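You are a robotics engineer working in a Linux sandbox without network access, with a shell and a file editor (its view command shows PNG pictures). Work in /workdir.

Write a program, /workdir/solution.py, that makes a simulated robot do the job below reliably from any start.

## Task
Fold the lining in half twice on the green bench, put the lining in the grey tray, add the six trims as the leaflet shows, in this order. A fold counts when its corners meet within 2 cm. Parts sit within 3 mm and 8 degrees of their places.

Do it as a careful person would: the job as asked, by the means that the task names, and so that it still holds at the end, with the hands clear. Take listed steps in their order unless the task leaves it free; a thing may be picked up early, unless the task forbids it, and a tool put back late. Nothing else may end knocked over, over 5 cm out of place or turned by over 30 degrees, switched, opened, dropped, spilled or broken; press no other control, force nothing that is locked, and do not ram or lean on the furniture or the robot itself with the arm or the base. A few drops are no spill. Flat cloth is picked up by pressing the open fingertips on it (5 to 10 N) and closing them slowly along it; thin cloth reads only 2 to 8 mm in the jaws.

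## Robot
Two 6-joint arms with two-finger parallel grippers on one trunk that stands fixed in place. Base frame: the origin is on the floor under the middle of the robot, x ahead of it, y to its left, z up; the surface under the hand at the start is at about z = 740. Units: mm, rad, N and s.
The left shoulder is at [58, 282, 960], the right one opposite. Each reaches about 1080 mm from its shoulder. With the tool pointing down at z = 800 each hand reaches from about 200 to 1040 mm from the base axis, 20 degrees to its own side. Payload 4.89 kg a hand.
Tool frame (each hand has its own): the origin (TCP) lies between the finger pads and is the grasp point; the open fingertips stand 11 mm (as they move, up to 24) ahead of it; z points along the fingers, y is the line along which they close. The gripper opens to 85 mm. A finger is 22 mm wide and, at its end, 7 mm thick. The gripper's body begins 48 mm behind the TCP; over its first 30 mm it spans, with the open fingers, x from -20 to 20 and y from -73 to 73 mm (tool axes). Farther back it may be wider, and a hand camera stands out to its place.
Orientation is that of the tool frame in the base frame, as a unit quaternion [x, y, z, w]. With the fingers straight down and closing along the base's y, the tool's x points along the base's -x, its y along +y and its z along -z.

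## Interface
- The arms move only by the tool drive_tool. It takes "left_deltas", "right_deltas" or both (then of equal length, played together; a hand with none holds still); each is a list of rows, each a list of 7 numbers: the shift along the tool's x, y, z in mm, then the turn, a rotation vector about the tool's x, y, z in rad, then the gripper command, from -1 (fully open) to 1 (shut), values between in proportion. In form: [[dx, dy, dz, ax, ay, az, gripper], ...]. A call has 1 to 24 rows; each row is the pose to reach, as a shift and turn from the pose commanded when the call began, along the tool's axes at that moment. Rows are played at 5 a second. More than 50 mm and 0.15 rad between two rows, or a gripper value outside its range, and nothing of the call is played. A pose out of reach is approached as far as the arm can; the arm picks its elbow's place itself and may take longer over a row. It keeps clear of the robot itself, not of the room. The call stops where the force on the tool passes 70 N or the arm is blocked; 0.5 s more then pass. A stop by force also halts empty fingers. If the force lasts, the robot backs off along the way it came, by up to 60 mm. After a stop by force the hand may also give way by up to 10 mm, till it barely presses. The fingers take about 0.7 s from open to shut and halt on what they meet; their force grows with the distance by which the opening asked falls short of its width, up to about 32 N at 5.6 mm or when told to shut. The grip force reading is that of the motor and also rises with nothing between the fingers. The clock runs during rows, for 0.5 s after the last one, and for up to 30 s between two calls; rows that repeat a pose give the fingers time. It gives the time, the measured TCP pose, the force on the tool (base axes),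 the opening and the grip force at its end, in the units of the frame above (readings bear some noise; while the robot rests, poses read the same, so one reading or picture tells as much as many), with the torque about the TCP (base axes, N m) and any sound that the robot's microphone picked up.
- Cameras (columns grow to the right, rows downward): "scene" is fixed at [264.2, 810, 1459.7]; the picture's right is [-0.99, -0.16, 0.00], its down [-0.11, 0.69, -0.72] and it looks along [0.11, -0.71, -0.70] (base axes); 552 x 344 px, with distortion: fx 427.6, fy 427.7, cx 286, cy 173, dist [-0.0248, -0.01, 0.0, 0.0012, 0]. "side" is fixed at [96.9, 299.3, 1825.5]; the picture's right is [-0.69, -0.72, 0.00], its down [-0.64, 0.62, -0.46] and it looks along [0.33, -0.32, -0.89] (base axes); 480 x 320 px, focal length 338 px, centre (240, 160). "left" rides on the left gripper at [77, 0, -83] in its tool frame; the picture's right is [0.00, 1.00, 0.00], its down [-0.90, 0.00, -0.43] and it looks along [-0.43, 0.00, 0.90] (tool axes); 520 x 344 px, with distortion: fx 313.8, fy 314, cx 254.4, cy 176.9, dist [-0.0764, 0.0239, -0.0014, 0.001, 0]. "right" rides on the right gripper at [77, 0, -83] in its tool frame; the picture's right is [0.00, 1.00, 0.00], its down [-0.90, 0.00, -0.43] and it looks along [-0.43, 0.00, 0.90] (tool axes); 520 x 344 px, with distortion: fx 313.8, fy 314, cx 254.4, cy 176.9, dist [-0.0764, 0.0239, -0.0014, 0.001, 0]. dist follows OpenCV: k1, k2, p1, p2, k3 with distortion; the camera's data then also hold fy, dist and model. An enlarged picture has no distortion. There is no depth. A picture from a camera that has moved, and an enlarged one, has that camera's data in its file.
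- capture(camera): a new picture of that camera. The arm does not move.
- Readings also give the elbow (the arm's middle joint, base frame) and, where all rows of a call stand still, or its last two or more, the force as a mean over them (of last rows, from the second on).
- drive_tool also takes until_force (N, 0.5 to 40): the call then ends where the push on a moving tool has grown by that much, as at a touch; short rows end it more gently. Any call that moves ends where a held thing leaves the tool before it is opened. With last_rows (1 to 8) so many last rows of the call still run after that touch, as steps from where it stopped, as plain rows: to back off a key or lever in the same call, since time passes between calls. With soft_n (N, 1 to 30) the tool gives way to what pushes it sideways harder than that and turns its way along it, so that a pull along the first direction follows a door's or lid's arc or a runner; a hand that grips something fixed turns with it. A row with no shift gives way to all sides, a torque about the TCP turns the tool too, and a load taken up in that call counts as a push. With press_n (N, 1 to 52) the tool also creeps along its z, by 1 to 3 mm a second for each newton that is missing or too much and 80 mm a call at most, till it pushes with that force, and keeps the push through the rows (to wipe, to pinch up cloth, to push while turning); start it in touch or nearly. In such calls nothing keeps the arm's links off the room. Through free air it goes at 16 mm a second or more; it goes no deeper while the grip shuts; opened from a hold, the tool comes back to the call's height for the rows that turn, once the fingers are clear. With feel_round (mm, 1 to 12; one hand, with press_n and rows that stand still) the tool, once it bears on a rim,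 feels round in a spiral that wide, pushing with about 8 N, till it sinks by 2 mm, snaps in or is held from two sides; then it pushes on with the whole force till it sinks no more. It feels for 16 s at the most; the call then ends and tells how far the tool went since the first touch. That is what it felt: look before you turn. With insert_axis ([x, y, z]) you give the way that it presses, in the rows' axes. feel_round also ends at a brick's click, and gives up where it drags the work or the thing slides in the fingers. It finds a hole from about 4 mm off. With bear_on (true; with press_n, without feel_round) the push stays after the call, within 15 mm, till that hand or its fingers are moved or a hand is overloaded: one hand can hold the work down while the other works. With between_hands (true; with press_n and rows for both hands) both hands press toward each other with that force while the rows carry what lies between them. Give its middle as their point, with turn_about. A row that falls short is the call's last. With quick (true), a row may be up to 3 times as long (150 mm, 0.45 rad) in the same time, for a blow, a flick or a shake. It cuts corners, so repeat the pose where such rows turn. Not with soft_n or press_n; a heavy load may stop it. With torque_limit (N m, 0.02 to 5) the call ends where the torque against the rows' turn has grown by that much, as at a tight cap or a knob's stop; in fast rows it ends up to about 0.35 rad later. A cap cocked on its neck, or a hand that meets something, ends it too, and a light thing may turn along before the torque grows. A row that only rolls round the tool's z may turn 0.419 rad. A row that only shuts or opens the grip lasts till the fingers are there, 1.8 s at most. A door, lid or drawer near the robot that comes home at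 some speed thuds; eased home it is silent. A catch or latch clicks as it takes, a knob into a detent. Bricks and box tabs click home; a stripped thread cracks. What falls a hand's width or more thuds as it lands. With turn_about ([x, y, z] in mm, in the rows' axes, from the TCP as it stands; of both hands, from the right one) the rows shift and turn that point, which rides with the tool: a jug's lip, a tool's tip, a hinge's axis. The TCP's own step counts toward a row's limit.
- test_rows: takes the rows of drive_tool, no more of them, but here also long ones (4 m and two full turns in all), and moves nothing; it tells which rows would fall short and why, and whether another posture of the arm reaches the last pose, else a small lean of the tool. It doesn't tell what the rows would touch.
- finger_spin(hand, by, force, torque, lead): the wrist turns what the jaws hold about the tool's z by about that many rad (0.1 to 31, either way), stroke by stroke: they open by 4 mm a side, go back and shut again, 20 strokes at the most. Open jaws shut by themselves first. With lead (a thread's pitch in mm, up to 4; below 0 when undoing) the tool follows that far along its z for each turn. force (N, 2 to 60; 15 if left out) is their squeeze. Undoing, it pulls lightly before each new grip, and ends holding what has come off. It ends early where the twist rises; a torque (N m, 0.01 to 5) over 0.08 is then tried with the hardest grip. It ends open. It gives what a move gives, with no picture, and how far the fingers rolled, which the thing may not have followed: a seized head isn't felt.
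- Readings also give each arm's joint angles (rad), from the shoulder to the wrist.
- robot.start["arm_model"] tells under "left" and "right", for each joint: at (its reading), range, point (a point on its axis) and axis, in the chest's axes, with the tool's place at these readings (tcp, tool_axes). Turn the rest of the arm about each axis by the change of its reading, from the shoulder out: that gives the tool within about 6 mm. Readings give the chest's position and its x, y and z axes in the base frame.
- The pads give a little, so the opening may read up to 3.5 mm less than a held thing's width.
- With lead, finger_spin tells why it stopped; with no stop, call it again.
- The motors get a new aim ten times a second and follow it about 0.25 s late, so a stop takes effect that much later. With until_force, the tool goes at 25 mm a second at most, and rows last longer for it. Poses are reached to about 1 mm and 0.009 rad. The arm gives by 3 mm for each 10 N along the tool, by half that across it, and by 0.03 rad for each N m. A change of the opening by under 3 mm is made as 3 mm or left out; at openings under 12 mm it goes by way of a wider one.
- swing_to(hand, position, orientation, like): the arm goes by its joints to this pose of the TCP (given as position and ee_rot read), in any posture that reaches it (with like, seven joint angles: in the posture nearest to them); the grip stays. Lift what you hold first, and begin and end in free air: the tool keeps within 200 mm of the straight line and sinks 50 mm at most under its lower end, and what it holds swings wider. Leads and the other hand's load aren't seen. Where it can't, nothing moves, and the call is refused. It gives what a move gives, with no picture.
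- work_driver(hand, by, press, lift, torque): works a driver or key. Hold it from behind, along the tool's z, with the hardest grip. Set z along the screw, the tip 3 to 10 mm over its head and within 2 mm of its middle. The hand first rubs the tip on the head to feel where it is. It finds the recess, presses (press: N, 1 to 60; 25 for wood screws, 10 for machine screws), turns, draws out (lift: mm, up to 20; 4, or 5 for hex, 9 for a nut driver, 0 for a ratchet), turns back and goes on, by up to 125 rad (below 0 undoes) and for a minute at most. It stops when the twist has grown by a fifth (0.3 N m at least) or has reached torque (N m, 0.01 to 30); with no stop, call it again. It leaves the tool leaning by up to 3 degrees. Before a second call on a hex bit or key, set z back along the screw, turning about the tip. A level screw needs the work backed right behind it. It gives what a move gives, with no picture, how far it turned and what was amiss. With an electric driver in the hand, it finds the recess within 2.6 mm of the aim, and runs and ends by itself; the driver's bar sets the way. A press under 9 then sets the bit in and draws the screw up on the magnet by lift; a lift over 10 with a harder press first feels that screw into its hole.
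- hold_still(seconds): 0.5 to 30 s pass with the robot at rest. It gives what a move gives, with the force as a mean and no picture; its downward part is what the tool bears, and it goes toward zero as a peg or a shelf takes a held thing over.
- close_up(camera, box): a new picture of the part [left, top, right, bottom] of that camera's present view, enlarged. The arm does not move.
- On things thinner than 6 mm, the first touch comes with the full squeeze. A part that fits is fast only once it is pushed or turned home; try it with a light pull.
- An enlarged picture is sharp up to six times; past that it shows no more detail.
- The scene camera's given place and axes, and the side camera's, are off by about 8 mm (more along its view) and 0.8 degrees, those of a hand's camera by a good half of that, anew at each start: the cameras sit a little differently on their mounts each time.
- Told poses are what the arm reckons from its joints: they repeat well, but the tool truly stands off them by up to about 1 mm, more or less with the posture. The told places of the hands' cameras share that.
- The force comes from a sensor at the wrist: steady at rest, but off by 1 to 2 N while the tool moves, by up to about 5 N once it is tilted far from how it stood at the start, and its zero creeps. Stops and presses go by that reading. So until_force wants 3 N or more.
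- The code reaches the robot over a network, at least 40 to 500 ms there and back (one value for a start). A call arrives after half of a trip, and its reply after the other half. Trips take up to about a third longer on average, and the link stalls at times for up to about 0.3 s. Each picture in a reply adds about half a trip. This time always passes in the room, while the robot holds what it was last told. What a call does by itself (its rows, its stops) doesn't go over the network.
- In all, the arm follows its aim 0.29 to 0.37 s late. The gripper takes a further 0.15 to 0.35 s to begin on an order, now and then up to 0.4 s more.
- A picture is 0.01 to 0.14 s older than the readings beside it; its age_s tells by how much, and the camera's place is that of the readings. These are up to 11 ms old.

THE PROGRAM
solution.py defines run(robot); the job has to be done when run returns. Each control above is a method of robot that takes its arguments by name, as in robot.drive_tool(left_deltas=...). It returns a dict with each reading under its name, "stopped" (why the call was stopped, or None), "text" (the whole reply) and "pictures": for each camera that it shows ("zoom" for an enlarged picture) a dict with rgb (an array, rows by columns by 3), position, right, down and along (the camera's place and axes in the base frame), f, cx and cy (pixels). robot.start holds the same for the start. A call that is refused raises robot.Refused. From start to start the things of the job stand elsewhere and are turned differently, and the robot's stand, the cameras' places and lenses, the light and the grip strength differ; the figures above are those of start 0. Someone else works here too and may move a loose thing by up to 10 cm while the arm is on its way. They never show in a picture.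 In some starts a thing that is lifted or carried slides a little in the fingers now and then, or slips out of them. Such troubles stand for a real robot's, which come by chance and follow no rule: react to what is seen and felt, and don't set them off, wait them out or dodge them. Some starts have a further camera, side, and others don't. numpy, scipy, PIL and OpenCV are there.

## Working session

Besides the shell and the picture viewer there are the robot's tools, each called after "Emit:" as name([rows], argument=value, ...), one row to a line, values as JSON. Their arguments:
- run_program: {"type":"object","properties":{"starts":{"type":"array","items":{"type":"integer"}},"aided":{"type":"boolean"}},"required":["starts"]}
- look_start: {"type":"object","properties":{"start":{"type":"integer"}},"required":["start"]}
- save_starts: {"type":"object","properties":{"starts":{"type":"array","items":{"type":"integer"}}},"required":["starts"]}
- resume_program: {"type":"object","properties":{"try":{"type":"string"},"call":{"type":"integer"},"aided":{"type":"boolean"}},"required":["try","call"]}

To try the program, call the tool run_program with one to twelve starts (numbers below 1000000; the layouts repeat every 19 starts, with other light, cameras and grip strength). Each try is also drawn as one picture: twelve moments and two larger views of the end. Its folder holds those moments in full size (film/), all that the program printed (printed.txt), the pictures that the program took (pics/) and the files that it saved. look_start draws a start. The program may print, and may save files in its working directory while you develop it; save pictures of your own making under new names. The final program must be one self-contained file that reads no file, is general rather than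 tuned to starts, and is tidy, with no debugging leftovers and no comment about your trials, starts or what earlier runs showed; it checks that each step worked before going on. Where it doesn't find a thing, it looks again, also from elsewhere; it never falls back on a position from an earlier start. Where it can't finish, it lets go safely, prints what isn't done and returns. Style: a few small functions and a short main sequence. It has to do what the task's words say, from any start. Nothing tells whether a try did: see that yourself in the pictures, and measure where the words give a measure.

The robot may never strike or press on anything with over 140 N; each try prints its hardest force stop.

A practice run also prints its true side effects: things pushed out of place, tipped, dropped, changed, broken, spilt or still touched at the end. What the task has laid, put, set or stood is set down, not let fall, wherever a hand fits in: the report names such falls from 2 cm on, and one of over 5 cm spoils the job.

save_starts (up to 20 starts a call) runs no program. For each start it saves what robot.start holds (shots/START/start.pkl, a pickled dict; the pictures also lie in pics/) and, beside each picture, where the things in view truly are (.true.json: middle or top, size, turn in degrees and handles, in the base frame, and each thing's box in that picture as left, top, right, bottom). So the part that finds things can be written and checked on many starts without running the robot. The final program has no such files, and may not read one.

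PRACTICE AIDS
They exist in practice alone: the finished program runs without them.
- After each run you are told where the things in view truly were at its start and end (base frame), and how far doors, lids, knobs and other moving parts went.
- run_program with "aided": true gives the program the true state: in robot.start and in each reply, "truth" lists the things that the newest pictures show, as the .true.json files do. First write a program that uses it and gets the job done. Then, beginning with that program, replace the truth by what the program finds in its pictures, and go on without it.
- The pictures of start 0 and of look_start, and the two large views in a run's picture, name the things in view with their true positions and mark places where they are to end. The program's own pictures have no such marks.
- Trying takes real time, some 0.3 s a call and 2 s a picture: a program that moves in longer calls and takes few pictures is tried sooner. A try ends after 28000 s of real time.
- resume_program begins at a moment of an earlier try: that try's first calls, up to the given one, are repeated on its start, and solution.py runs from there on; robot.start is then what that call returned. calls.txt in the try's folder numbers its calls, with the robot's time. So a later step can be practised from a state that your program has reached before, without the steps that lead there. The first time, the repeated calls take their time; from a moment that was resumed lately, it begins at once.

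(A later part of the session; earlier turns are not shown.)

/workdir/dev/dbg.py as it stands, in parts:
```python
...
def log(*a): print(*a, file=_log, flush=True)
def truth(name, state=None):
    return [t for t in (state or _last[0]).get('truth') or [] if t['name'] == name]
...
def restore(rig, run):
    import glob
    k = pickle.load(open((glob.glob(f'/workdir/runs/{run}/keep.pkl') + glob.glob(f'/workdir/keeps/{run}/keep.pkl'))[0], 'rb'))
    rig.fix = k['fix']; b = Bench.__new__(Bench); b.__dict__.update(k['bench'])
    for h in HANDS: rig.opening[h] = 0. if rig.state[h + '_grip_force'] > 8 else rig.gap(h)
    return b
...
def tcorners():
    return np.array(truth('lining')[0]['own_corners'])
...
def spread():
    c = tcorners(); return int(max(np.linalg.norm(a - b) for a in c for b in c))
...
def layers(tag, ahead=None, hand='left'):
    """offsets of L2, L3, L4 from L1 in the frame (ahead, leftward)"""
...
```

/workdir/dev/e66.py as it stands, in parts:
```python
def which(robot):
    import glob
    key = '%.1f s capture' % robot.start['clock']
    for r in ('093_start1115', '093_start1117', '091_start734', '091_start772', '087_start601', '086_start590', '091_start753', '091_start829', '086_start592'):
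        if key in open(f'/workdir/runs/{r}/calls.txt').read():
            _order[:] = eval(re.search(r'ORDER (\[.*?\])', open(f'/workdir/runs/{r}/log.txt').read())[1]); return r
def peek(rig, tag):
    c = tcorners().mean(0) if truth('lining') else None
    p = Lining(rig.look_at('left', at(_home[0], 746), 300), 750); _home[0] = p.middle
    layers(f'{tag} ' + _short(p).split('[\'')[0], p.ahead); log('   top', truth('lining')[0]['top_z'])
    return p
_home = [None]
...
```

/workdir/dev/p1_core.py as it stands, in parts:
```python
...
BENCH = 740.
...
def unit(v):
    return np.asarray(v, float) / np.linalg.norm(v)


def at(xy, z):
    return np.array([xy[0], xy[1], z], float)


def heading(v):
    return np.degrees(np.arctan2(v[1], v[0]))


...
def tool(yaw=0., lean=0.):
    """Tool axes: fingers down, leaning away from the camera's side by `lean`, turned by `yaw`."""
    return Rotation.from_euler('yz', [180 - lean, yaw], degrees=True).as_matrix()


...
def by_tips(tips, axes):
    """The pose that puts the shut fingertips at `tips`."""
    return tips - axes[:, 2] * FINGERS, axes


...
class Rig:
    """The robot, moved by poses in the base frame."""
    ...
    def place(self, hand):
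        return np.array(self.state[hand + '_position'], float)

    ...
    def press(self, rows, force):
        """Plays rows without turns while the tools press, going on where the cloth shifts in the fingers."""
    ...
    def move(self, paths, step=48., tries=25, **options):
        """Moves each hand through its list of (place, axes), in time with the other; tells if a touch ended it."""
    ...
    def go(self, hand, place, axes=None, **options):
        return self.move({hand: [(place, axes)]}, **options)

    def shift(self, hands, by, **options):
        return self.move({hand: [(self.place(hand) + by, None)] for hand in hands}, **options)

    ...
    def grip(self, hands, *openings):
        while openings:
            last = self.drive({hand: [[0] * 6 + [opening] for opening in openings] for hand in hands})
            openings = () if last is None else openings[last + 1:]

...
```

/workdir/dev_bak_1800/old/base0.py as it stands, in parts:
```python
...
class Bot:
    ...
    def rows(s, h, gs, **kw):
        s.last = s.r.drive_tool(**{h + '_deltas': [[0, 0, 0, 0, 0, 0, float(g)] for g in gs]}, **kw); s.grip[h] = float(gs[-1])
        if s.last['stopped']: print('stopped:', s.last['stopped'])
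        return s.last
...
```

```bash
cd /workdir; cat tmp/sk.py; cat tmp/tr.py; cat tmp/nu.py
```

```text
import re,glob,ast,sys,numpy as np
for f in sorted(glob.glob('runs/%s_start*/log.txt'%sys.argv[1])):
    t=open(f).read(); v=re.search(r'VARIANT \d+ (.*)',t); n=int(f.split('start')[1].split('/')[0])
    print(n,n%19,v[1] if v else '',len(re.findall('_pull  L',t)),'X'*t.count('slide FAILED'),end=' ')
    o=re.search(r'ORDER (\[.*?\])',t); s=re.search(r'RESULT strip (\w).*?(\[\[.*?\]\])',t)
    if o and s:
        o=ast.literal_eval(o[1]); c=np.array(ast.literal_eval(s[2]))[o]
        print('good' if sorted(o[:2]) in ([0,1],[2,3]) else 'wrong',s[1],'R',(c[1]-c[0])[:2],'L',(c[2]-c[3])[:2],end=' ')
    tl=re.findall(r'NOTE tail \[[^\]]*\] ([-\d.e]+) ([\d.]+)',t)
    if tl: print('h%.0f w%.0f'%tuple(map(float,tl[-1])),end=' ')
    L=re.findall(r'^LAY (packet|tray\d?).*?(\(\S+\) \(\S+\) \(\S+\)) = (\d+)',t,re.M)
    if L: print('|',L[0][1],'=',L[0][2],'|',*[l[2] for l in L[1:]],L[-1][1],end=' ')
    print(*[l[:90] for l in re.findall(r'^(?!slide).*(?:FAILED|CRASH).*',t,re.M)[:1]])
import glob,re,sys,numpy as np
for r in sys.argv[1:]:
  for d in sorted(glob.glob(f'runs/{r}_start*')):
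    t=open(d+'/log.txt').read()
    m=re.search(r'LAY packet.*?size\[(.*?)\] fill ([\d.]+) rot (-?\d+)\s+(\(.*?\)) (\(.*?\)) (\(.*?\)) = (\d+)',t)
    if not m: continue
    top=re.search(r'RESULT packet.*top ([\d.]+)',t)[1]
    v=re.search(r'VARIANT \d+ (.*)',t)
    out=[d[5:].replace('start',''),v[1] if v else '','sz',' '.join(m[1].split()),'top',int(float(top))-740,m[5],m[6],'|']
    for tag in ('shut','up','in'):
        k=re.search(r'LAY %s (\(.*?\)) (\(.*?\)) (\(.*?\)) = (\d+).*g ([\d.]+)'%tag,t)
        if k: out+=[k[3],'g'+k[5]]
    out+=['|']
    for k in re.finditer(r'LAY tray\d? .*?size\[(.*?)\].*?(\(.*?\)) (\(.*?\)) (\(.*?\)) = (\d+).*\n.*top ([\d.]+)',t): out+=[k[5]+'^%d'%(float(k[6])-746)]
    print(*out)
import glob,re,sys
for d in sorted(glob.glob(f'runs/{sys.argv[1]}_start*')):
    t=open(d+'/log.txt').read(); v=re.search(r'VARIANT \d+ (.*)',t)
    print(d[5:], v[1][:14] if v else '', end=' ')
    for l in t.split('\n'):
        m=re.search(r'LAY (packet|tray\d*) .*?(\(.*?\)) (\(.*?\)) (\(.*?\)) = (\d+)',l)
        if m: print(m[2]+m[3]+m[4]+'='+m[5],end=' | ' if m[1]=='packet' else ' ')
        m=re.search(r'NUDGE f (\d+) angle (\S+) open (\d+)',l)
        if m: print('\n      N%s/%s/%s'%m.groups(),end=' ')
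        if l.startswith('STROKE'): print('\n      S',end=' ')
        if re.match(r'(fold_lining|stow_lining) FAILED|RESULT CRASH',l): print(l[:200],end=' ')
    print()
```

```bash
cd /workdir; python3 tmp/tr.py 093 096 091 090 089 087 086 085 2>/dev/null | cut -c1-200
```

```text
093_1111  sz 161. 163.3 top 16 (-1,-2) (4,-2) | (7,-2) g7.6 (8,0) g6.4 (11,15) g6.4 | 17^20 11^22 8^22 8^22
093_1112  sz 161.1 162.7 top 17 (1,-7) (4,-9) | (6,-9) g8.9 (5,-8) g5.9 (6,0) g5.9 | 7^24 7^15 6^15
093_1113  sz 164.6 162.8 top 12 (1,3) (6,3) | (8,10) g4.9 (11,14) g4.9 (14,21) g4.3 | 25^20 10^13 10^13
093_1115  sz 161.7 165.6 top 18 (-5,-14) (5,-2) | (6,2) g6.9 (12,20) g4.5 (18,36) g4.5 | 38^25 34^20 35^20
093_1116  sz 162.5 160.7 top 24 (-3,1) (0,-2) | (0,-2) g9.0 (1,-2) g6.1 (2,5) g6.1 | 7^25 6^24 6^24
093_1117  sz 161.7 160.3 top 12 (-3,2) (1,3) | (1,3) g3.5 (6,9) g3.5 (8,17) g3.5 | 18^35 21^23
093_1118  sz 162.3 161.8 top 16 (-6,-6) (-3,-8) | (-3,-9) g7.2 (-1,-8) g5.9 (1,4) g5.9 | 5^21 5^21 5^21 5^21
093_1119  sz 160.7 161.9 top 12 (2,-1) (4,-1) | (6,-2) g6.0 (6,-2) g4.5 (8,4) g4.5 | 9^21 10^18 10^16
093_1120  sz 162.2 162.7 top 24 (4,-4) (7,0) | (7,-3) g8.0 (8,0) g6.4 (10,6) g6.4 | 10^29 10^28 10^27 9^27
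093_1121  sz 162.3 161.3 top 13 (-1,-1) (3,0) | (4,0) g6.5 (7,10) g4.3 (4,14) g4.3 | 11^24 7^17 6^17 6^16
093_1122  sz 161.2 162.7 top 15 (-1,-5) (2,-3) | (2,-4) g4.5 (2,-4) g4.5 (6,3) g4.5 | 7^20 11^15 10^15
093_1123  sz 162. 161.8 top 16 (-3,-9) (1,-7) | (4,-4) g7.7 (8,13) g4.1 (13,24) g4.3 | 24^21 15^20 9^21
096_1124 {'wrong': 0, 'plan': [(6, 25), (6, 0), 's', (20, 25)]} sz 160.4 161.4 top 13 (3,-1) (6,1) | (7,0) g7.2 (7,4) g5.5 (9,9) g5.5 | 12^28 7^26
096_1125 {'wrong': 1, 'plan': [(20, 25), (20, 0), 's', (12, 25)]} sz 162.4 159.1 top 17 (3,1) (8,21) | (11,19) g3.8 (9,22) g3.8 (9,28) g3.8 | 28^39 30^28 28^23 28^20 23^21
096_1126 {'wrong': 0, 'plan': ['s', (20, 25), (6, 25), (12, 0)]} sz 163.5 160.4 top 23 (2,-4) (4,-4) | (-1,-6) g4.5 (-1,2) g4.5 (-2,10) g4.5 | 20^29 20^26
096_1127 {'wrong': 1, 'plan': [(12, 25), (20, 25), 's', (6, 25)]} sz 167.6 161.1 top 28 (-1,-10) (12,7) | (11,3) g11.1 (10,12) g10.4 (11,16) g10.4 | 24^29 11^25 9^25
096_1128 {'wrong': 1, 'plan': ['s', (20, 25), (6, 25), (12, 0)]} sz 161.4 157.1 top 20 (-1,9) (8,12) | (5,8) g11.2 (9,34) g10.9 (18,49) g10.9 | 57^29 57^25
096_1130 {'wrong': 0, 'plan': [(12, 25), (20, 25), 's', (6, 25)]} sz 162.4 162. top 16 (-6,-2) (0,-2) | (0,-5) g7.0 (1,-5) g5.5 (2,3) g5.5 | 5^20 6^14
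096_1131 {'wrong': 1, 'plan': [(20, 25), (20, 0), 's', (12, 25)]} sz 164.2 165.3 top 24 (-3,-11) (10,7) | (10,7) g6.1 (6,18) g3.2 (13,40) g3.2 | 41^39 26^25 26^24 17^20 13^20
096_1132 {'wrong': 1, 'plan': [(6, 25), (6, 0), 's', (20, 25)]} sz 181.4 164.2 top 29 (-24,-27) (-54,92) | |
096_1133 {'wrong': 1, 'plan': [(12, 25), (20, 25), 's', (6, 25)]} sz 163.4 162.9 top 23 (0,-3) (12,10) | (11,9) g3.1 (11,22) g3.1 (11,35) g3.1 | 37^42 28^34 25^34 24^26 23^27
096_1134 {'wrong': 0, 'plan': [(20, 25), (20, 0), 's', (12, 25)]} sz 160.9 162.9 top 16 (-2,-6) (2,-6) | (3,-8) g4.8 (3,-8) g4.4 (5,3) g4.4 | 6^19 6^15
096_1135 {'wrong': 1, 'plan': [(6, 25), (6, 0), 's', (20, 25)]} sz 164.4 158.7 top 22 (-3,-1) (7,13) | (2,8) g2.9 (1,16) g2.9 (1,33) g2.9 | 33^36
091_715 (-1, 6) sz 163. 165.9 top 24 (-4,-9) (9,10) | (9,1) g10.4 (8,10) g9.9 (5,14) g9.9 | 29^33 23^24
091_734 (-1, 6) sz 163.6 163.2 top 24 (-3,0) (10,14) | (10,11) g10.5 (10,23) g8.8 (7,38) g8.8 | 38^33 35^27
091_753 (-1, 6) sz 165.1 161. top 26 (3,9) (14,28) | (11,22) g2.4 (14,32) g2.4 (12,40) g2.4 | 42^34 41^26
091_772 (-3, 4) sz 163.3 160. top 25 (-5,-5) (5,12) | (3,9) g6.9 (3,15) g4.0 (7,25) g4.0 | 25^26 26^25
091_829 (-3, 4) sz 165. 161.8 top 27 (0,-4) (10,12) | (8,6) g10.3 (14,37) g10.3 (18,48) g10.3 | 57^32 52^24
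087_601  sz 166.1 166.9 top 21 (-10,-11) (-1,7) | (-1,3) g10.9 (-2,24) g10.2 (-1,39) g10.2 | 38^29 36^23 36^23 33^22
087_602  sz 165.2 161.7 top 17 (-9,-3) (-3,-3) | (-3,-7) g7.5 (2,1) g3.9 (6,14) g4.5 | 19^20 11^21 10^22
087_603  sz 162.5 163.2 top 16 (3,2) (6,2) | (8,2) g9.6 (10,10) g4.0 (11,17) g4.0 | 17^24 11^17 9^16
087_604  sz 168.9 160.4 top 16 (-12,-16) (-8,-19) | (-10,-24) g6.3 (-5,-16) g5.9 (-2,-8) g5.9 | 21^32 22^22
087_605  sz 164.8 161.3 top 12 (-8,-1) (-2,-1) | (-1,-2) g7.3 (-2,6) g6.4 (-2,9) g6.4 | 7^19 7^15 7^14
087_606  sz 161.7 162.9 top 18 (-2,-1) (3,1) | (4,1) g4.4 (7,14) g4.4 (4,16) g4.4 | 14^27 10^24 8^24 7^25
087_607  sz 162.2 163. top 18 (1,-2) (7,-1) | (9,-2) g8.6 (16,18) g3.5 (20,29) g3.5 | 32^37 21^34 17^34 16^33
087_608  sz 164.4 161.1 top 15 (-9,4) (-4,0) | (-3,-2) g6.4 (-1,-1) g5.6 (1,4) g5.3 | 8^29 7^22 8^21 8^20
087_609  sz 162.9 159.6 top 22 (5,7) (6,7) | (6,6) g9.5 (6,16) g9.2 (11,22) g9.2 | 24^28 18^23 12^23 9^22
087_610  sz 161.9 163.4 top 20 (-2,-7) (6,-7) | (8,-8) g13.3 (6,-5) g11.9 (7,8) g11.9 | 10^25 7^20 6^20 6^20
087_620  sz 165.1 162.5 top 22 (-9,-7) (3,9) | (2,9) g7.5 (3,20) g4.5 (3,35) g4.0 | 33^33 17^30 11^29 11^28
087_639  sz 162.8 161.3 top 15 (-6,0) (1,0) | (3,-2) g4.8 (4,0) g4.8 (6,8) g4.8 | 10^29 8^17 7^16 6^16
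086_589 {'depth': 75.0, 'd': 9} sz 161.5 162.9 top 17 (-4,1) (2,0) | (2,-1) g9.2 (6,12) g5.9 (10,18) g5.9 | 20^21 14^17
086_590 {'depth': 61.0, 'd': 11, 'tilt': 1} sz 165.3 160.4 top 25 (5,4) (8,2) | (8,2) g11.6 (7,10) g11.2 (12,20) g9.6 | 24^24 19^23
086_591 {'depth': 61.0, 'd': 6} sz 163.3 162.1 top 15 (8,3) (12,2) | (12,3) g6.7 (16,11) g3.7 (19,17) g4.1 | 25^32 15^23 15^22 12^20
086_592 {'depth': 61.0, 'd': 11, 'tilt': 1} sz 162.2 160.6 top 18 (-2,-2) (5,0) | (7,-1) g10.8 (10,11) g10.0 (14,20) g10.0 | 23^24 19^21
086_593 {'depth': 61.0, 'd': 11, 'tilt': 1} sz 163.8 160.4 top 21 (0,1) (4,0) | (4,0) g4.8 (5,-2) g4.5 (7,4) g4.5 | 8^20 9^17 10^17 9^17
086_594 {'depth': 61.0, 'd': 6} sz 162.4 162.9 top 17 (4,-1) (7,-1) | (8,-1) g8.3 (9,1) g6.5 (13,12) g6.5 | 17^21 11^18 10^18 9^18
086_595 {'depth': 75.0, 'd': 9} sz 161.8 161.9 top 18 (-2,2) (3,3) | (3,1) g7.6 (3,6) g6.0 (1,16) g6.0 | 15^23 5^17 5^16
086_596 {'depth': 61.0, 'd': 11, 'tilt': 1} sz 162.2 163.1 top 12 (-5,2) (-1,1) | (-1,0) g7.6 (2,10) g5.0 (2,17) g5.0 | 16^30 13^26 10^29 9^30
086_597 {'depth': 61.0, 'd': 6} sz 160.6 161.3 top 15 (0,1) (3,0) | (4,-1) g8.1 (6,7) g6.4 (7,13) g6.4 | 14^27 8^26 8^26 8^26
086_598 {'depth': 75.0, 'd': 9} sz 162.2 161.4 top 18 (5,2) (10,6) | (10,8) g6.6 (13,18) g5.9 (16,25) g5.9 | 29^24 16^18 14^16 12^15
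086_599 {'depth': 61.0, 'd': 6} sz 164.2 161.9 top 18 (4,1) (9,2) | (12,5) g3.6 (14,17) g3.6 (12,23) g3.6 | 23^29 21^21 10^19 8^18
086_600 {'depth': 75.0, 'd': 9} sz 168.2 163.2 top 13 (11,4) (13,7) | (14,5) g7.0 (13,5) g4.3 (12,5) g4.3 | 13^36 12^29 12^24 12^21
085_580  sz 166. 156.3 top 29 (6,-1) (7,-1) | (8,-2) g3.7 (6,11) g3.7 (2,13) g3.7 | 16^43 14^32 11^29
```

```bash
cd /workdir; cat tmp/pick.py; cat tmp/zz.py; grep -n "put_in_tray\|stow_lining" runs/093_start111[2357]/log.txt | cut -c1-110; grep -l "def put_in_tray" dev/e*.py
```

```text
import cv2,glob,numpy as np,sys
# pick.py ncols run_start:sNNN,sNNN ... 
n=int(sys.argv[1]); W=min(1500//n,520);H=W*344//520; ims=[]
for a in sys.argv[2:]:
    r,ids=a.split(':'); d=sorted(glob.glob('/workdir/runs/'+r.replace('_','_start')+'*'))[-1]
    for i in ids.split(','):
        x=glob.glob(d+'/s%03d_*.png'%int(i))[0]
        im=cv2.resize(cv2.imread(x),(W,H),interpolation=cv2.INTER_AREA); cv2.putText(im,r+' '+x.split('/')[-1][:-4],(3,12),0,.4,(0,255,255)); ims.append(im)
while len(ims)%n: ims.append(np.zeros((H,W,3),np.uint8))
cv2.imwrite('/workdir/tmp/a.png',np.vstack([np.hstack(ims[i:i+n]) for i in range(0,len(ims),n)]))
import cv2,glob,numpy as np,sys
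# zz.py ncols run_start:n,n  -> crops around the lining
n=int(sys.argv[1]); W=1500//n; ims=[]
for a in sys.argv[2:]:
    r,ids=a.split(':'); d=sorted(glob.glob('/workdir/runs/'+r.replace('_','_start')+'*'))[-1]
    for i in ids.split(','):
        x=glob.glob(d+'/s%03d_*.png'%int(i))[0]; im=cv2.imread(x)
        h=cv2.cvtColor(im,cv2.COLOR_BGR2HSV); m=((h[...,0]>17)&(h[...,0]<35)&(h[...,1]>150)).astype(np.uint8)
        k,lab,st,c=cv2.connectedComponentsWithStats(m); j=1+np.argmax(st[1:,4]) if k>1 else 0
        x0,y0,w,hh=st[j,:4]; s=max(w,hh)*1.2; cx,cy=x0+w/2,y0+hh/2
        im=cv2.warpAffine(im,np.array([[W/s,0,W/2-cx*W/s],[0,W/s,W/2-cy*W/s]]),(W,W),flags=cv2.INTER_CUBIC)
        cv2.putText(im,r+' '+x.split('/')[-1][:-4],(3,12),0,.45,(255,0,0)); ims.append(im)
while len(ims)%n: ims.append(np.zeros((W,W,3),np.uint8))
cv2.imwrite('/workdir/tmp/a.png',np.vstack([np.hstack(ims[i:i+n]) for i in range(0,len(ims),n)]))
runs/093_start1112/log.txt:58:[171-182 s40 t326 r615] put_in_tray  L area 0.27 c[ 407.9 -130.4] size[161.1 162
runs/093_start1112/log.txt:65:[159-199 s43 t353 r690] stow_lining  L area 0.27 c[ 407.9 -130.4] size[161.1 162
runs/093_start1113/log.txt:78:[211-223 s45 t412 r802] put_in_tray  L area 0.27 c[ 404.2 -125.9] size[164.6 162
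runs/093_start1113/log.txt:85:[199-240 s48 t439 r866] stow_lining  L area 0.27 c[ 404.2 -125.9] size[164.6 162
runs/093_start1115/log.txt:68:[185-197 s41 t433 r853] put_in_tray  L area 0.27 c[ 401.1 -136.1] size[161.7 165
runs/093_start1115/log.txt:76:[173-215 s44 t466 r928] stow_lining  L area 0.27 c[ 401.1 -136.1] size[161.7 165
runs/093_start1117/log.txt:66:[187-198 s42 t397 r738] put_in_tray  L area 0.27 c[ 400.1 -125.7] size[161.7 160
runs/093_start1117/log.txt:71:[175-208 s44 t414 r778] stow_lining  L area 0.27 c[ 400.1 -125.7] size[161.7 160
```

```bash
cd /workdir; cat > tmp/pp.py <<'E'
import cv2,glob,numpy as np,sys,re
# rows: run_start ; columns: shut, up, in (crop round the fingers), tray, after stroke
W=300;rows=[]
for r in sys.argv[1:]:
    d=sorted(glob.glob('/workdir/runs/'+r.replace('_','_start')+'*'))[-1]
    n=int(re.search(r' s(\d+) t\d+ r\d+\] put_in_tray',open(d+'/log.txt').read())[1]); ims=[]
    for i in range(n-2,n+3):
        x=glob.glob(d+'/s%03d_*.png'%i)[0]; im=cv2.imread(x)
        if i<=n: s,cx,cy=190,245,225
        else:
            h=cv2.cvtColor(im,cv2.COLOR_BGR2HSV); m=((h[...,0]>17)&(h[...,0]<35)&(h[...,1]>150)).astype(np.uint8)
            k,lab,st,c=cv2.connectedComponentsWithStats(m); j=1+np.argmax(st[1:,4]) if k>1 else 0
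            x0,y0,w,hh=st[j,:4]; s=max(w,hh)*1.15; cx,cy=x0+w/2,y0+hh/2
        im=cv2.warpAffine(im,np.array([[W/s,0,W/2-cx*W/s],[0,W/s,W/2-cy*W/s]]),(W,W),flags=cv2.INTER_CUBIC)
        im=np.clip(im*(225/np.percentile(im,97)),0,255).astype(np.uint8)
        cv2.putText(im,r+' %d'%i,(3,12),0,.45,(255,0,0)); ims.append(im)
    rows.append(np.hstack(ims))
cv2.imwrite('/workdir/tmp/a.png',np.vstack(rows))
E
python3 tmp/pp.py 093_1115 093_1117 093_1113 093_1112
```

```text
(no output)
```

View /workdir/tmp/a.png

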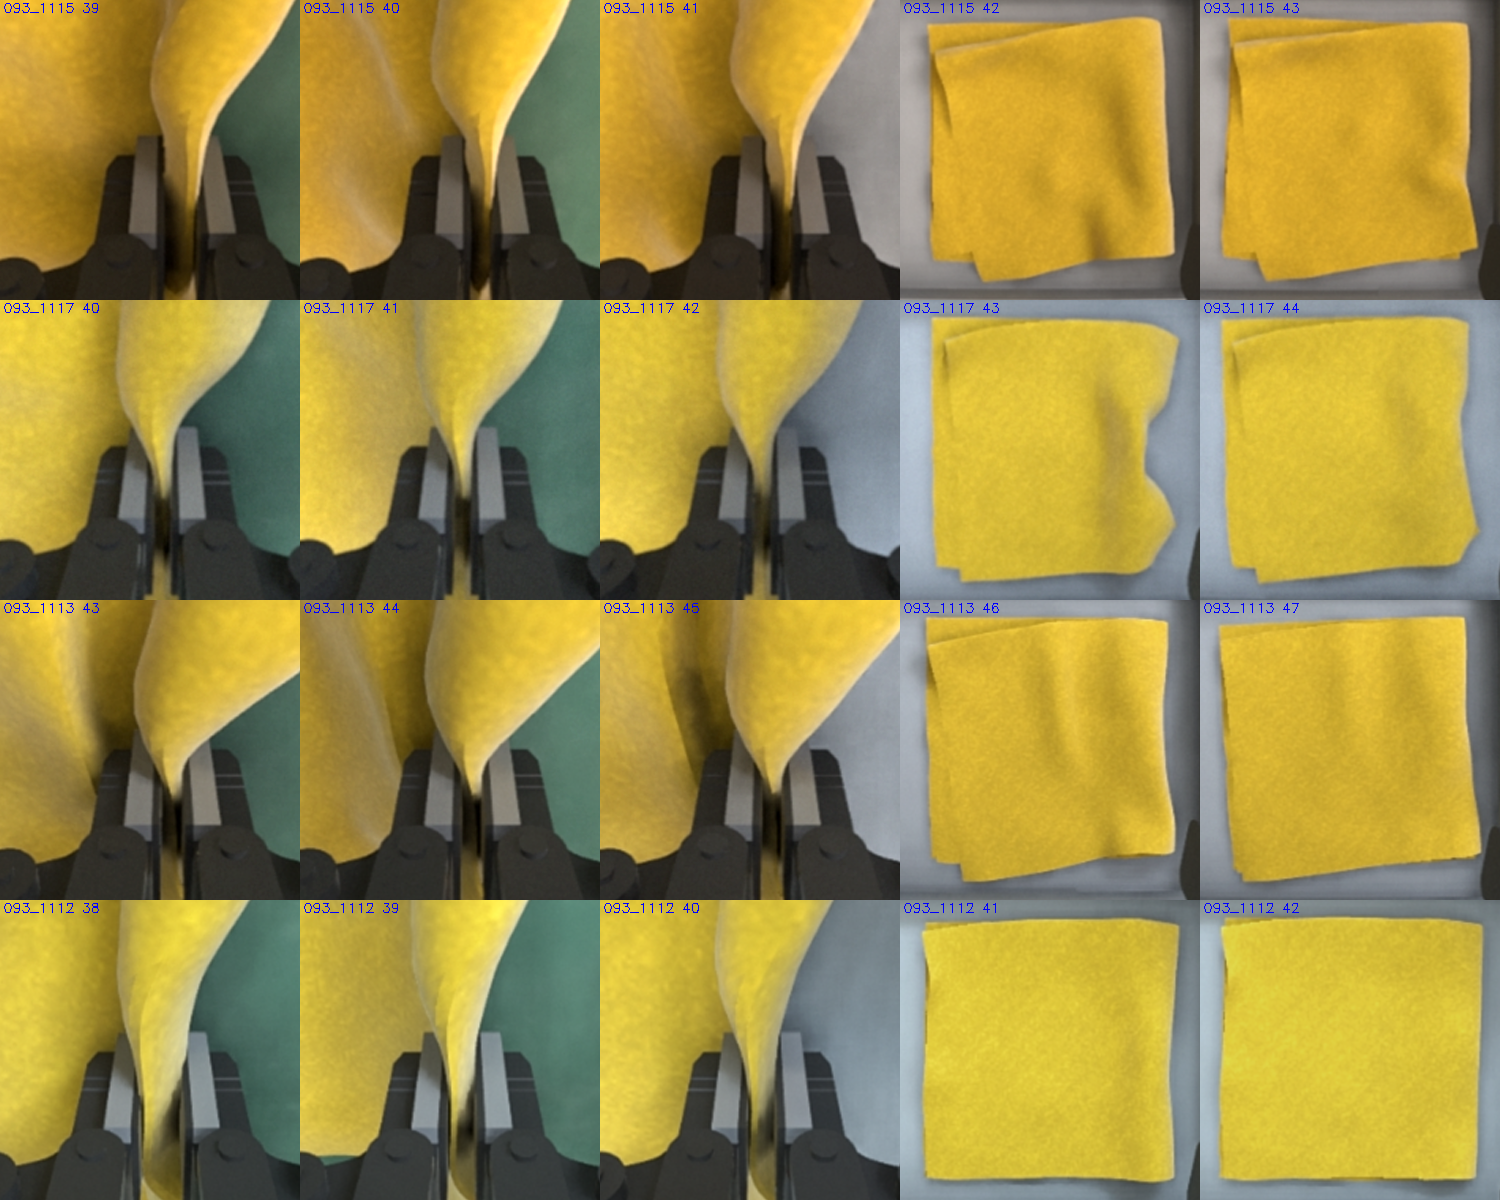

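```bash
cd /workdir; cat dev/e66.py; ls -d runs/09[3-6]*| tr '\n' ' '; head -c 1500 runs/094*/log.txt; echo; grep -n "" runs/094*/calls.txt | sed -n '195,203p' | cut -c1-150; grep -n "put_in_tray" runs/091_start734/log.txt | cut -c1-60; ls keeps
```

```text
def which(robot):
    import glob
    key = '%.1f s capture' % robot.start['clock']
    for r in ('093_start1115', '093_start1117', '091_start734', '091_start772', '087_start601', '086_start590', '091_start753', '091_start829', '086_start592'):
        if key in open(f'/workdir/runs/{r}/calls.txt').read():
            _order[:] = eval(re.search(r'ORDER (\[.*?\])', open(f'/workdir/runs/{r}/log.txt').read())[1]); return r
def peek(rig, tag):
    c = tcorners().mean(0) if truth('lining') else None
    p = Lining(rig.look_at('left', at(_home[0], 746), 300), 750); _home[0] = p.middle
    layers(f'{tag} ' + _short(p).split('[\'')[0], p.ahead); log('   top', truth('lining')[0]['top_z'])
    return p
_home = [None]
def nudge(rig, packet, hold, reach, end, force, along=28, tilt=0):
    """finger A `hold` inside the outermost edge, finger B `reach` inside; closes to `end`"""
    c = tcorners()[:, :2]; ahead, back = packet.ahead, packet.across
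    edge = ahead * ((c @ ahead).min() - along) + back * (c @ back).min()
    opening = reach - hold
    centre, axes = edge + back * (hold + opening / 2), turn(at(ahead, 0), tilt) @ tool(heading(ahead))
    rig.opening['left'] = opening
    rig.go('left', *by_tips(at(centre, BENCH + 55), axes))
    rig.go('left', *by_tips(at(centre, BENCH + 10), axes), step=10)
    openings = [opening] * 7 + [*np.linspace(opening, end, max(int((opening - end) / 4), 1) + 1)[1:]] + [end] * 3
    rig.press({'left': [[0, -(opening - now) / 2, 0, 0, 0, 0, now] for now in openings]}, force)
    log('  nudged', hold, reach, end, force, st(rig, ['left']))
    rig.shift(['left'], 50 * Z, step=15)
def short(packet):
    c = tcorners()[_order, :2] @ packet.across
    return c[3] - c.min()
def run(robot):
    rig = Rig(robot); name = which(robot); restore(rig, name); log(name)
    _home[0] = np.array(truth('lining')[0]['centre'][:2])
    p = peek(rig, 'start')
    corner = at(p.middle + 55 * p.ahead - 65 * p.across, 750)
    for kw in (dict(roll=0), dict(roll=40), dict(roll=-40)):
        rig.look_at('left', corner, 200, **kw)
    for force in (12, 12, 20):
        s = short(p)
        if s < 9: break
        nudge(rig, p, 6, s + 8, 7, force, tilt=1)
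        p = peek(rig, 'nudge')
runs/093_start1111 runs/093_start1112 runs/093_start1113 runs/093_start1115 runs/093_start1116 runs/093_start1117 runs/093_start1118 runs/093_start1119 runs/093_start1120 runs/093_start1121 runs/093_start1122 runs/093_start1123 runs/094_start1115 runs/095_start734 runs/096_start1124 runs/096_start1125 runs/096_start1126 runs/096_start1127 runs/096_start1128 runs/096_start1129 runs/096_start1130 runs/096_start1131 runs/096_start1132 runs/096_start1133 runs/096_start1134 runs/096_start1135 093_start1115
LAY start L area 0.27 c[361.7 171.9] size[171.3 166.6] fill 0.902 rot -9  (4,2) (0,2) (18,30) = 35 z [7 7 8 7] L1 [ 46 -82] g 84.9 F [-0.5  0.4 -0.9]
   top 766.0
  nudged 6 38.412127390302004 7 12 l[393.9  95.2 772.5] F[1.2 1.5 8.6] g6.3/4.1
    !call 16 drive_tool [] stopped=stopped in row 4 (left hand): the held thing left the tool; the commanded p []
LAY nudge L area 0.26 c[361.8 167.1] size[167.9 159.4] fill 0.945 rot -10  (3,-1) (-1,0) (15,14) = 21 z [7 7 9 7] L1 [ 47 -90] g 85.2 F [-0.4 -0.4 -1. ]
   top 767.0
  nudged 6 23.27732836020823 7 12 l[393.6  89.7 772.5] F[ 1.3  1.9 12. ] g8.1/4.2
    !call 24 drive_tool [] stopped=stopped in row 4 (left hand): the held thing left the tool; the commanded p []
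LAY nudge L area 0.26 c[362.4 162.3] size[167.2 159.8] fill 0.947 rot -11  (4,-1) (-1,1) (15,14) = 20 z [7 7 9 7] L1 [ 48 -88] g 84.9 F [-0.1 -0.2 -1.3]
   top 766.0
  nudged 6 23.26539863775332 7 20 l[393.1  84.6 772.3] F[2.2 0.1 9.7] g6.0/6.6
    !call 32 drive_tool [] stopped=stopped in row 4 (left hand): the held thing left the tool; the commanded p []
LAY nudge L area 0.26 c[363.  158.9] size[165.5 159. ] fill 0.957 rot -12  (4,0) (-1,1) (11,10) = 15 z [7 7 9 9] L1 [ 49 -86] g 85.2 F [-0.8  0.  -1.4]
   top 766.0

195:195 427.8 s capture
196:196 431.0 s drive_tool
197:197 433.1 s drive_tool
198:198 434.9 s drive_tool
199:199 436.3 s hold_still
200:200 436.6 s capture
201:201 438.9 s drive_tool
202:202 440.9 s drive_tool
203:203 445.5 s drive_tool
51:[155-167 s38 t299 r680] put_in_tray  L area 0.26 c[ 418.1
088_701
```

```bash
cd /workdir; for p in "093_start1115 094_start1115" "091_start734 095_start734"; do set -- $p; diff runs/$1/calls.txt runs/$2/calls.txt | head -3; done
cat > dev/e68.py <<'E'
exec(open('/workdir/dev/e66.py').read().split('def nudge')[0])
def relay(rig, packet, opening=30, lift=12, inset=(30, 16), yaw=90, force=7, more=0):
    ahead, back = packet.ahead, packet.across
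    c = tcorners()[_order, :2]; off = c[3] - c[:3].mean(0)
    xy = c[3] - inset[0] * ahead + inset[1] * back
    axes = tool(heading(ahead) + yaw)
    rig.opening['left'] = opening
    rig.move({'left': [by_tips(at(xy, BENCH + h), axes) for h in (120, 40)]})
    rig.go('left', *by_tips(at(xy, BENCH + 10), axes), step=10)
    drift = np.sign(axes[:2, 1] @ -(ahead + back))
    openings = [opening] * 6 + [*np.linspace(opening, 0, int(opening / 4) + 2)[1:], 0, 0, 0]
    rig.press({'left': [[0, drift * (opening - now) / 2, 0, 0, 0, 0, now] for now in openings]}, force)
    rig.grip(['left'], 0, 0); layers('pinched')
    here = rig.place('left'); way = -off - more * unit(off)
    rig.move({'left': [(here + lift * Z, None), (here + at(way, lift), None), (here + at(way, 4), None)]}, step=6); layers('moved')
    rig.grip(['left'], 8, 14, 20, 26, 26, 26)
    rig.shift(['left'], 60 * Z, step=15)
def run(robot):
    rig = Rig(robot); name = which(robot); restore(rig, name); log(name)
    _home[0] = np.array(truth('lining')[0]['centre'][:2])
    p = peek(rig, 'start')
    for _ in range(2):
        if spread() < 12: break
        relay(rig, p)
        p = peek(rig, 'relay')
E
dev/mk e68
```

```text
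216,525c216,251
< 216 469.0 s drive_tool
< 217 470.4 s hold_still
178c178,213
< 178 315.7 s drive_tool
---
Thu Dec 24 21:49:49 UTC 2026
checked 1621 lines DUPLICATES {'run'}
```

Emit:
resume_program(try="093_start1115", call=215, aided=true)

```text
start 1115: the program ran to its end; ended at 496 s after 15 calls; force stops 0; side effects: none; picture: runs/097_start1115/film.png
truly, at the start (base frame, mm): lining middle [448.0, -456.0, 754.0], its own corners [[422.0, -498.0, 741.0], [353.0, -455.0, 741.0], [413.0, -302.0, 741.0], [549.0, -519.0, 741.0]], 37% lying open; green bench top [620.0, 125.0, 740.0], turned 90.0 degrees; grey tray top [360.0, 170.0, 746.0], turned -90.0 degrees; small webbing roll middle [539.0, 377.0, 761.0], turned 18.0 degrees; small thread cone middle [550.0, 485.0, 784.0], turned 137.0 degrees; zip tape roll middle [397.0, 363.0, 764.0], turned 83.0 degrees; wound bobbin middle [425.0, 426.0, 755.0], turned 8.0 degrees; wound bobbin middle [328.0, 362.0, 755.0], turned -126.0 degrees; strap buckle middle [265.0, 361.0, 755.0], turned -177.0 degrees; grey tray middle [420.0, 170.0, 774.0], turned -90.0 degrees; trims board middle [414.0, 404.0, 747.0], turned -94.0 degrees; tray leaflet middle [690.0, -10.0, 873.0], turned -90.0 degrees
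truly, at the end (base frame, mm): lining middle [358.0, 166.0, 750.0], its own corners [[411.0, 74.0, 747.0], [407.0, 73.0, 747.0], [405.0, 79.0, 750.0], [407.0, 74.0, 748.0]], 25% lying open; green bench top [620.0, 125.0, 740.0], turned 90.0 degrees; grey tray top [360.0, 170.0, 746.0], turned -90.0 degrees; small webbing roll middle [539.0, 377.0, 761.0], turned 18.0 degrees; small thread cone middle [550.0, 485.0, 784.0], turned 137.0 degrees; zip tape roll middle [397.0, 363.0, 764.0], turned 83.0 degrees; wound bobbin middle [425.0, 426.0, 755.0], turned 8.0 degrees; wound bobbin middle [328.0, 362.0, 755.0], turned -126.0 degrees; strap buckle middle [265.0, 361.0, 755.0], turned -177.0 degrees; grey tray middle [420.0, 170.0, 774.0], turned -90.0 degrees; trims board middle [414.0, 404.0, 747.0], turned -94.0 degrees; tray leaflet middle [690.0, -10.0, 873.0], turned -90.0 degrees
```

```bash
cd /workdir; cat runs/097*/log.txt | cut -c1-200; python3 tmp/pick.py 4 097_1115:1,2,3,4
```

```text
093_start1115
LAY start L area 0.27 c[361.8 171.9] size[171.3 166.7] fill 0.902 rot -9  (4,2) (0,2) (18,30) = 35 z [7 7 8 7] L1 [ 47 -83] g 84.9 F [-0.1 -0.2 -0.8]
   top 766.0
LAY pinched (0,-3) (1,1) (26,-5) = 26 z [7 7 9 8] L1 [-46 -13] g 2.1 F [ 1.8 -0.2  7.9]
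LAY moved (2,-4) (1,0) (15,8) = 18 z [ 7  7  8 10] L1 [-27 -31] g 1.5 F [0.2 0.7 0.8]
LAY relay L area 0.26 c[355.4 169.4] size[161.3 161.1] fill 0.959 rot -18  (3,2) (0,1) (-4,5) = 8 z [ 7  7  8 10] L1 [ 47 -91] g 85.2 F [ 0.  -0.1 -1.2]
   top 764.0
```

View /workdir/tmp/a.png

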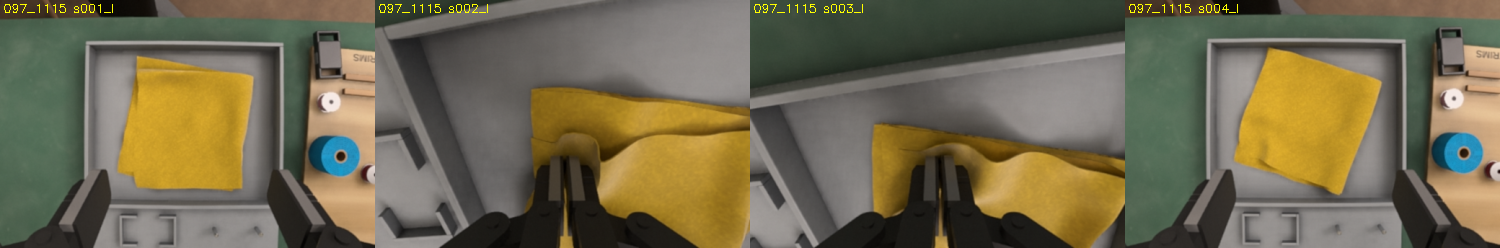

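Emit:
resume_program(try="091_start734", call=177, aided=true)

```text
start 734: the program ran to its end; ended at 359 s after 27 calls; force stops 0; side effects: none; picture: runs/098_start734/film.png
truly, at the start (base frame, mm): lining middle [437.0, -505.0, 757.0], its own corners [[404.0, -528.0, 741.0], [350.0, -473.0, 741.0], [394.0, -463.0, 773.0], [513.0, -596.0, 741.0]], 28% lying open; green bench top [670.0, 75.0, 740.0], turned 90.0 degrees; grey tray top [410.0, 120.0, 746.0], turned -90.0 degrees; small webbing roll middle [490.0, 392.0, 761.0], turned 176.0 degrees; small thread cone middle [588.0, 473.0, 759.0], turned -164.0 degrees; zip tape roll middle [501.0, 302.0, 764.0], turned 120.0 degrees; wound bobbin middle [412.0, 380.0, 755.0], turned -90.0 degrees; wound bobbin middle [409.0, 332.0, 755.0], turned 83.0 degrees; strap buckle middle [327.0, 366.0, 759.0], turned 7.0 degrees; grey tray middle [470.0, 120.0, 774.0], turned -90.0 degrees; tray leaflet middle [740.0, -60.0, 873.0], turned -90.0 degrees; trims board middle [465.0, 340.0, 747.0], turned -90.0 degrees
truly, at the end (base frame, mm): lining middle [401.0, 108.0, 750.0], its own corners [[451.0, 8.0, 754.0], [440.0, 25.0, 750.0], [457.0, 28.0, 749.0], [456.0, 28.0, 748.0]], 25% lying open; green bench top [670.0, 75.0, 740.0], turned 90.0 degrees; grey tray top [410.0, 120.0, 746.0], turned -90.0 degrees; small webbing roll middle [490.0, 392.0, 761.0], turned 176.0 degrees; small thread cone middle [588.0, 473.0, 759.0], turned -164.0 degrees; zip tape roll middle [501.0, 302.0, 764.0], turned 120.0 degrees; wound bobbin middle [412.0, 380.0, 755.0], turned -90.0 degrees; wound bobbin middle [409.0, 332.0, 755.0], turned 83.0 degrees; strap buckle middle [327.0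, 366.0, 759.0], turned 7.0 degrees; grey tray middle [470.0, 120.0, 774.0], turned -90.0 degrees; trims board middle [465.0, 340.0, 747.0], turned -90.0 degrees; tray leaflet middle [740.0, -60.0, 873.0], turned -90.0 degrees
```

```bash
cd /workdir; cat runs/098*/log.txt | cut -c1-200; python3 tmp/pick.py 4 098_734:1,2,3,4,5,6,7
```

```text
091_start734
LAY start L area 0.27 c[412.2 106. ] size[162.1 170.4] fill 0.927 rot -7  (1,19) (0,21) (10,33) = 35 z [16  8  9 10] L1 [ 46 -93] g 85.3 F [-1.5 -0.5 -1. ]
   top 773.0
LAY pinched (19,1) (20,4) (33,-1) = 34 z [16  8  9  9] L1 [-49 -14] g 2.1 F [ 1.8 -0.3  6.8]
LAY moved (18,-3) (20,-2) (18,10) = 21 z [16  8  9 10] L1 [-34 -25] g 2.1 F [ 0.2 -0.2  1.2]
LAY relay L area 0.25 c[398.1 105. ] size[162.6 158.2] fill 0.944 rot -15  (1,20) (-1,21) (-4,10) = 21 z [14  8  9 10] L1 [ 43 -87] g 84.8 F [-1.5 -1.  -1.3]
   top 767.0
LAY pinched (20,-1) (21,0) (11,25) = 27 z [14  8 11 10] L1 [-26 -40] g 2.1 F [ 2.4 -0.8  7.4]
LAY moved (21,0) (21,-1) (14,27) = 30 z [14  8  9 10] L1 [-30 -42] g 2.1 F [-0.3 -1.   0.6]
LAY relay L area 0.25 c[396.8 105.5] size[163.3 157.8] fill 0.948 rot -16  (-1,21) (0,21) (-15,13) = 21 z [14  8  9 10] L1 [ 57 -83] g 85.3 F [-1.7 -0.8 -1. ]
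   top 767.0
```

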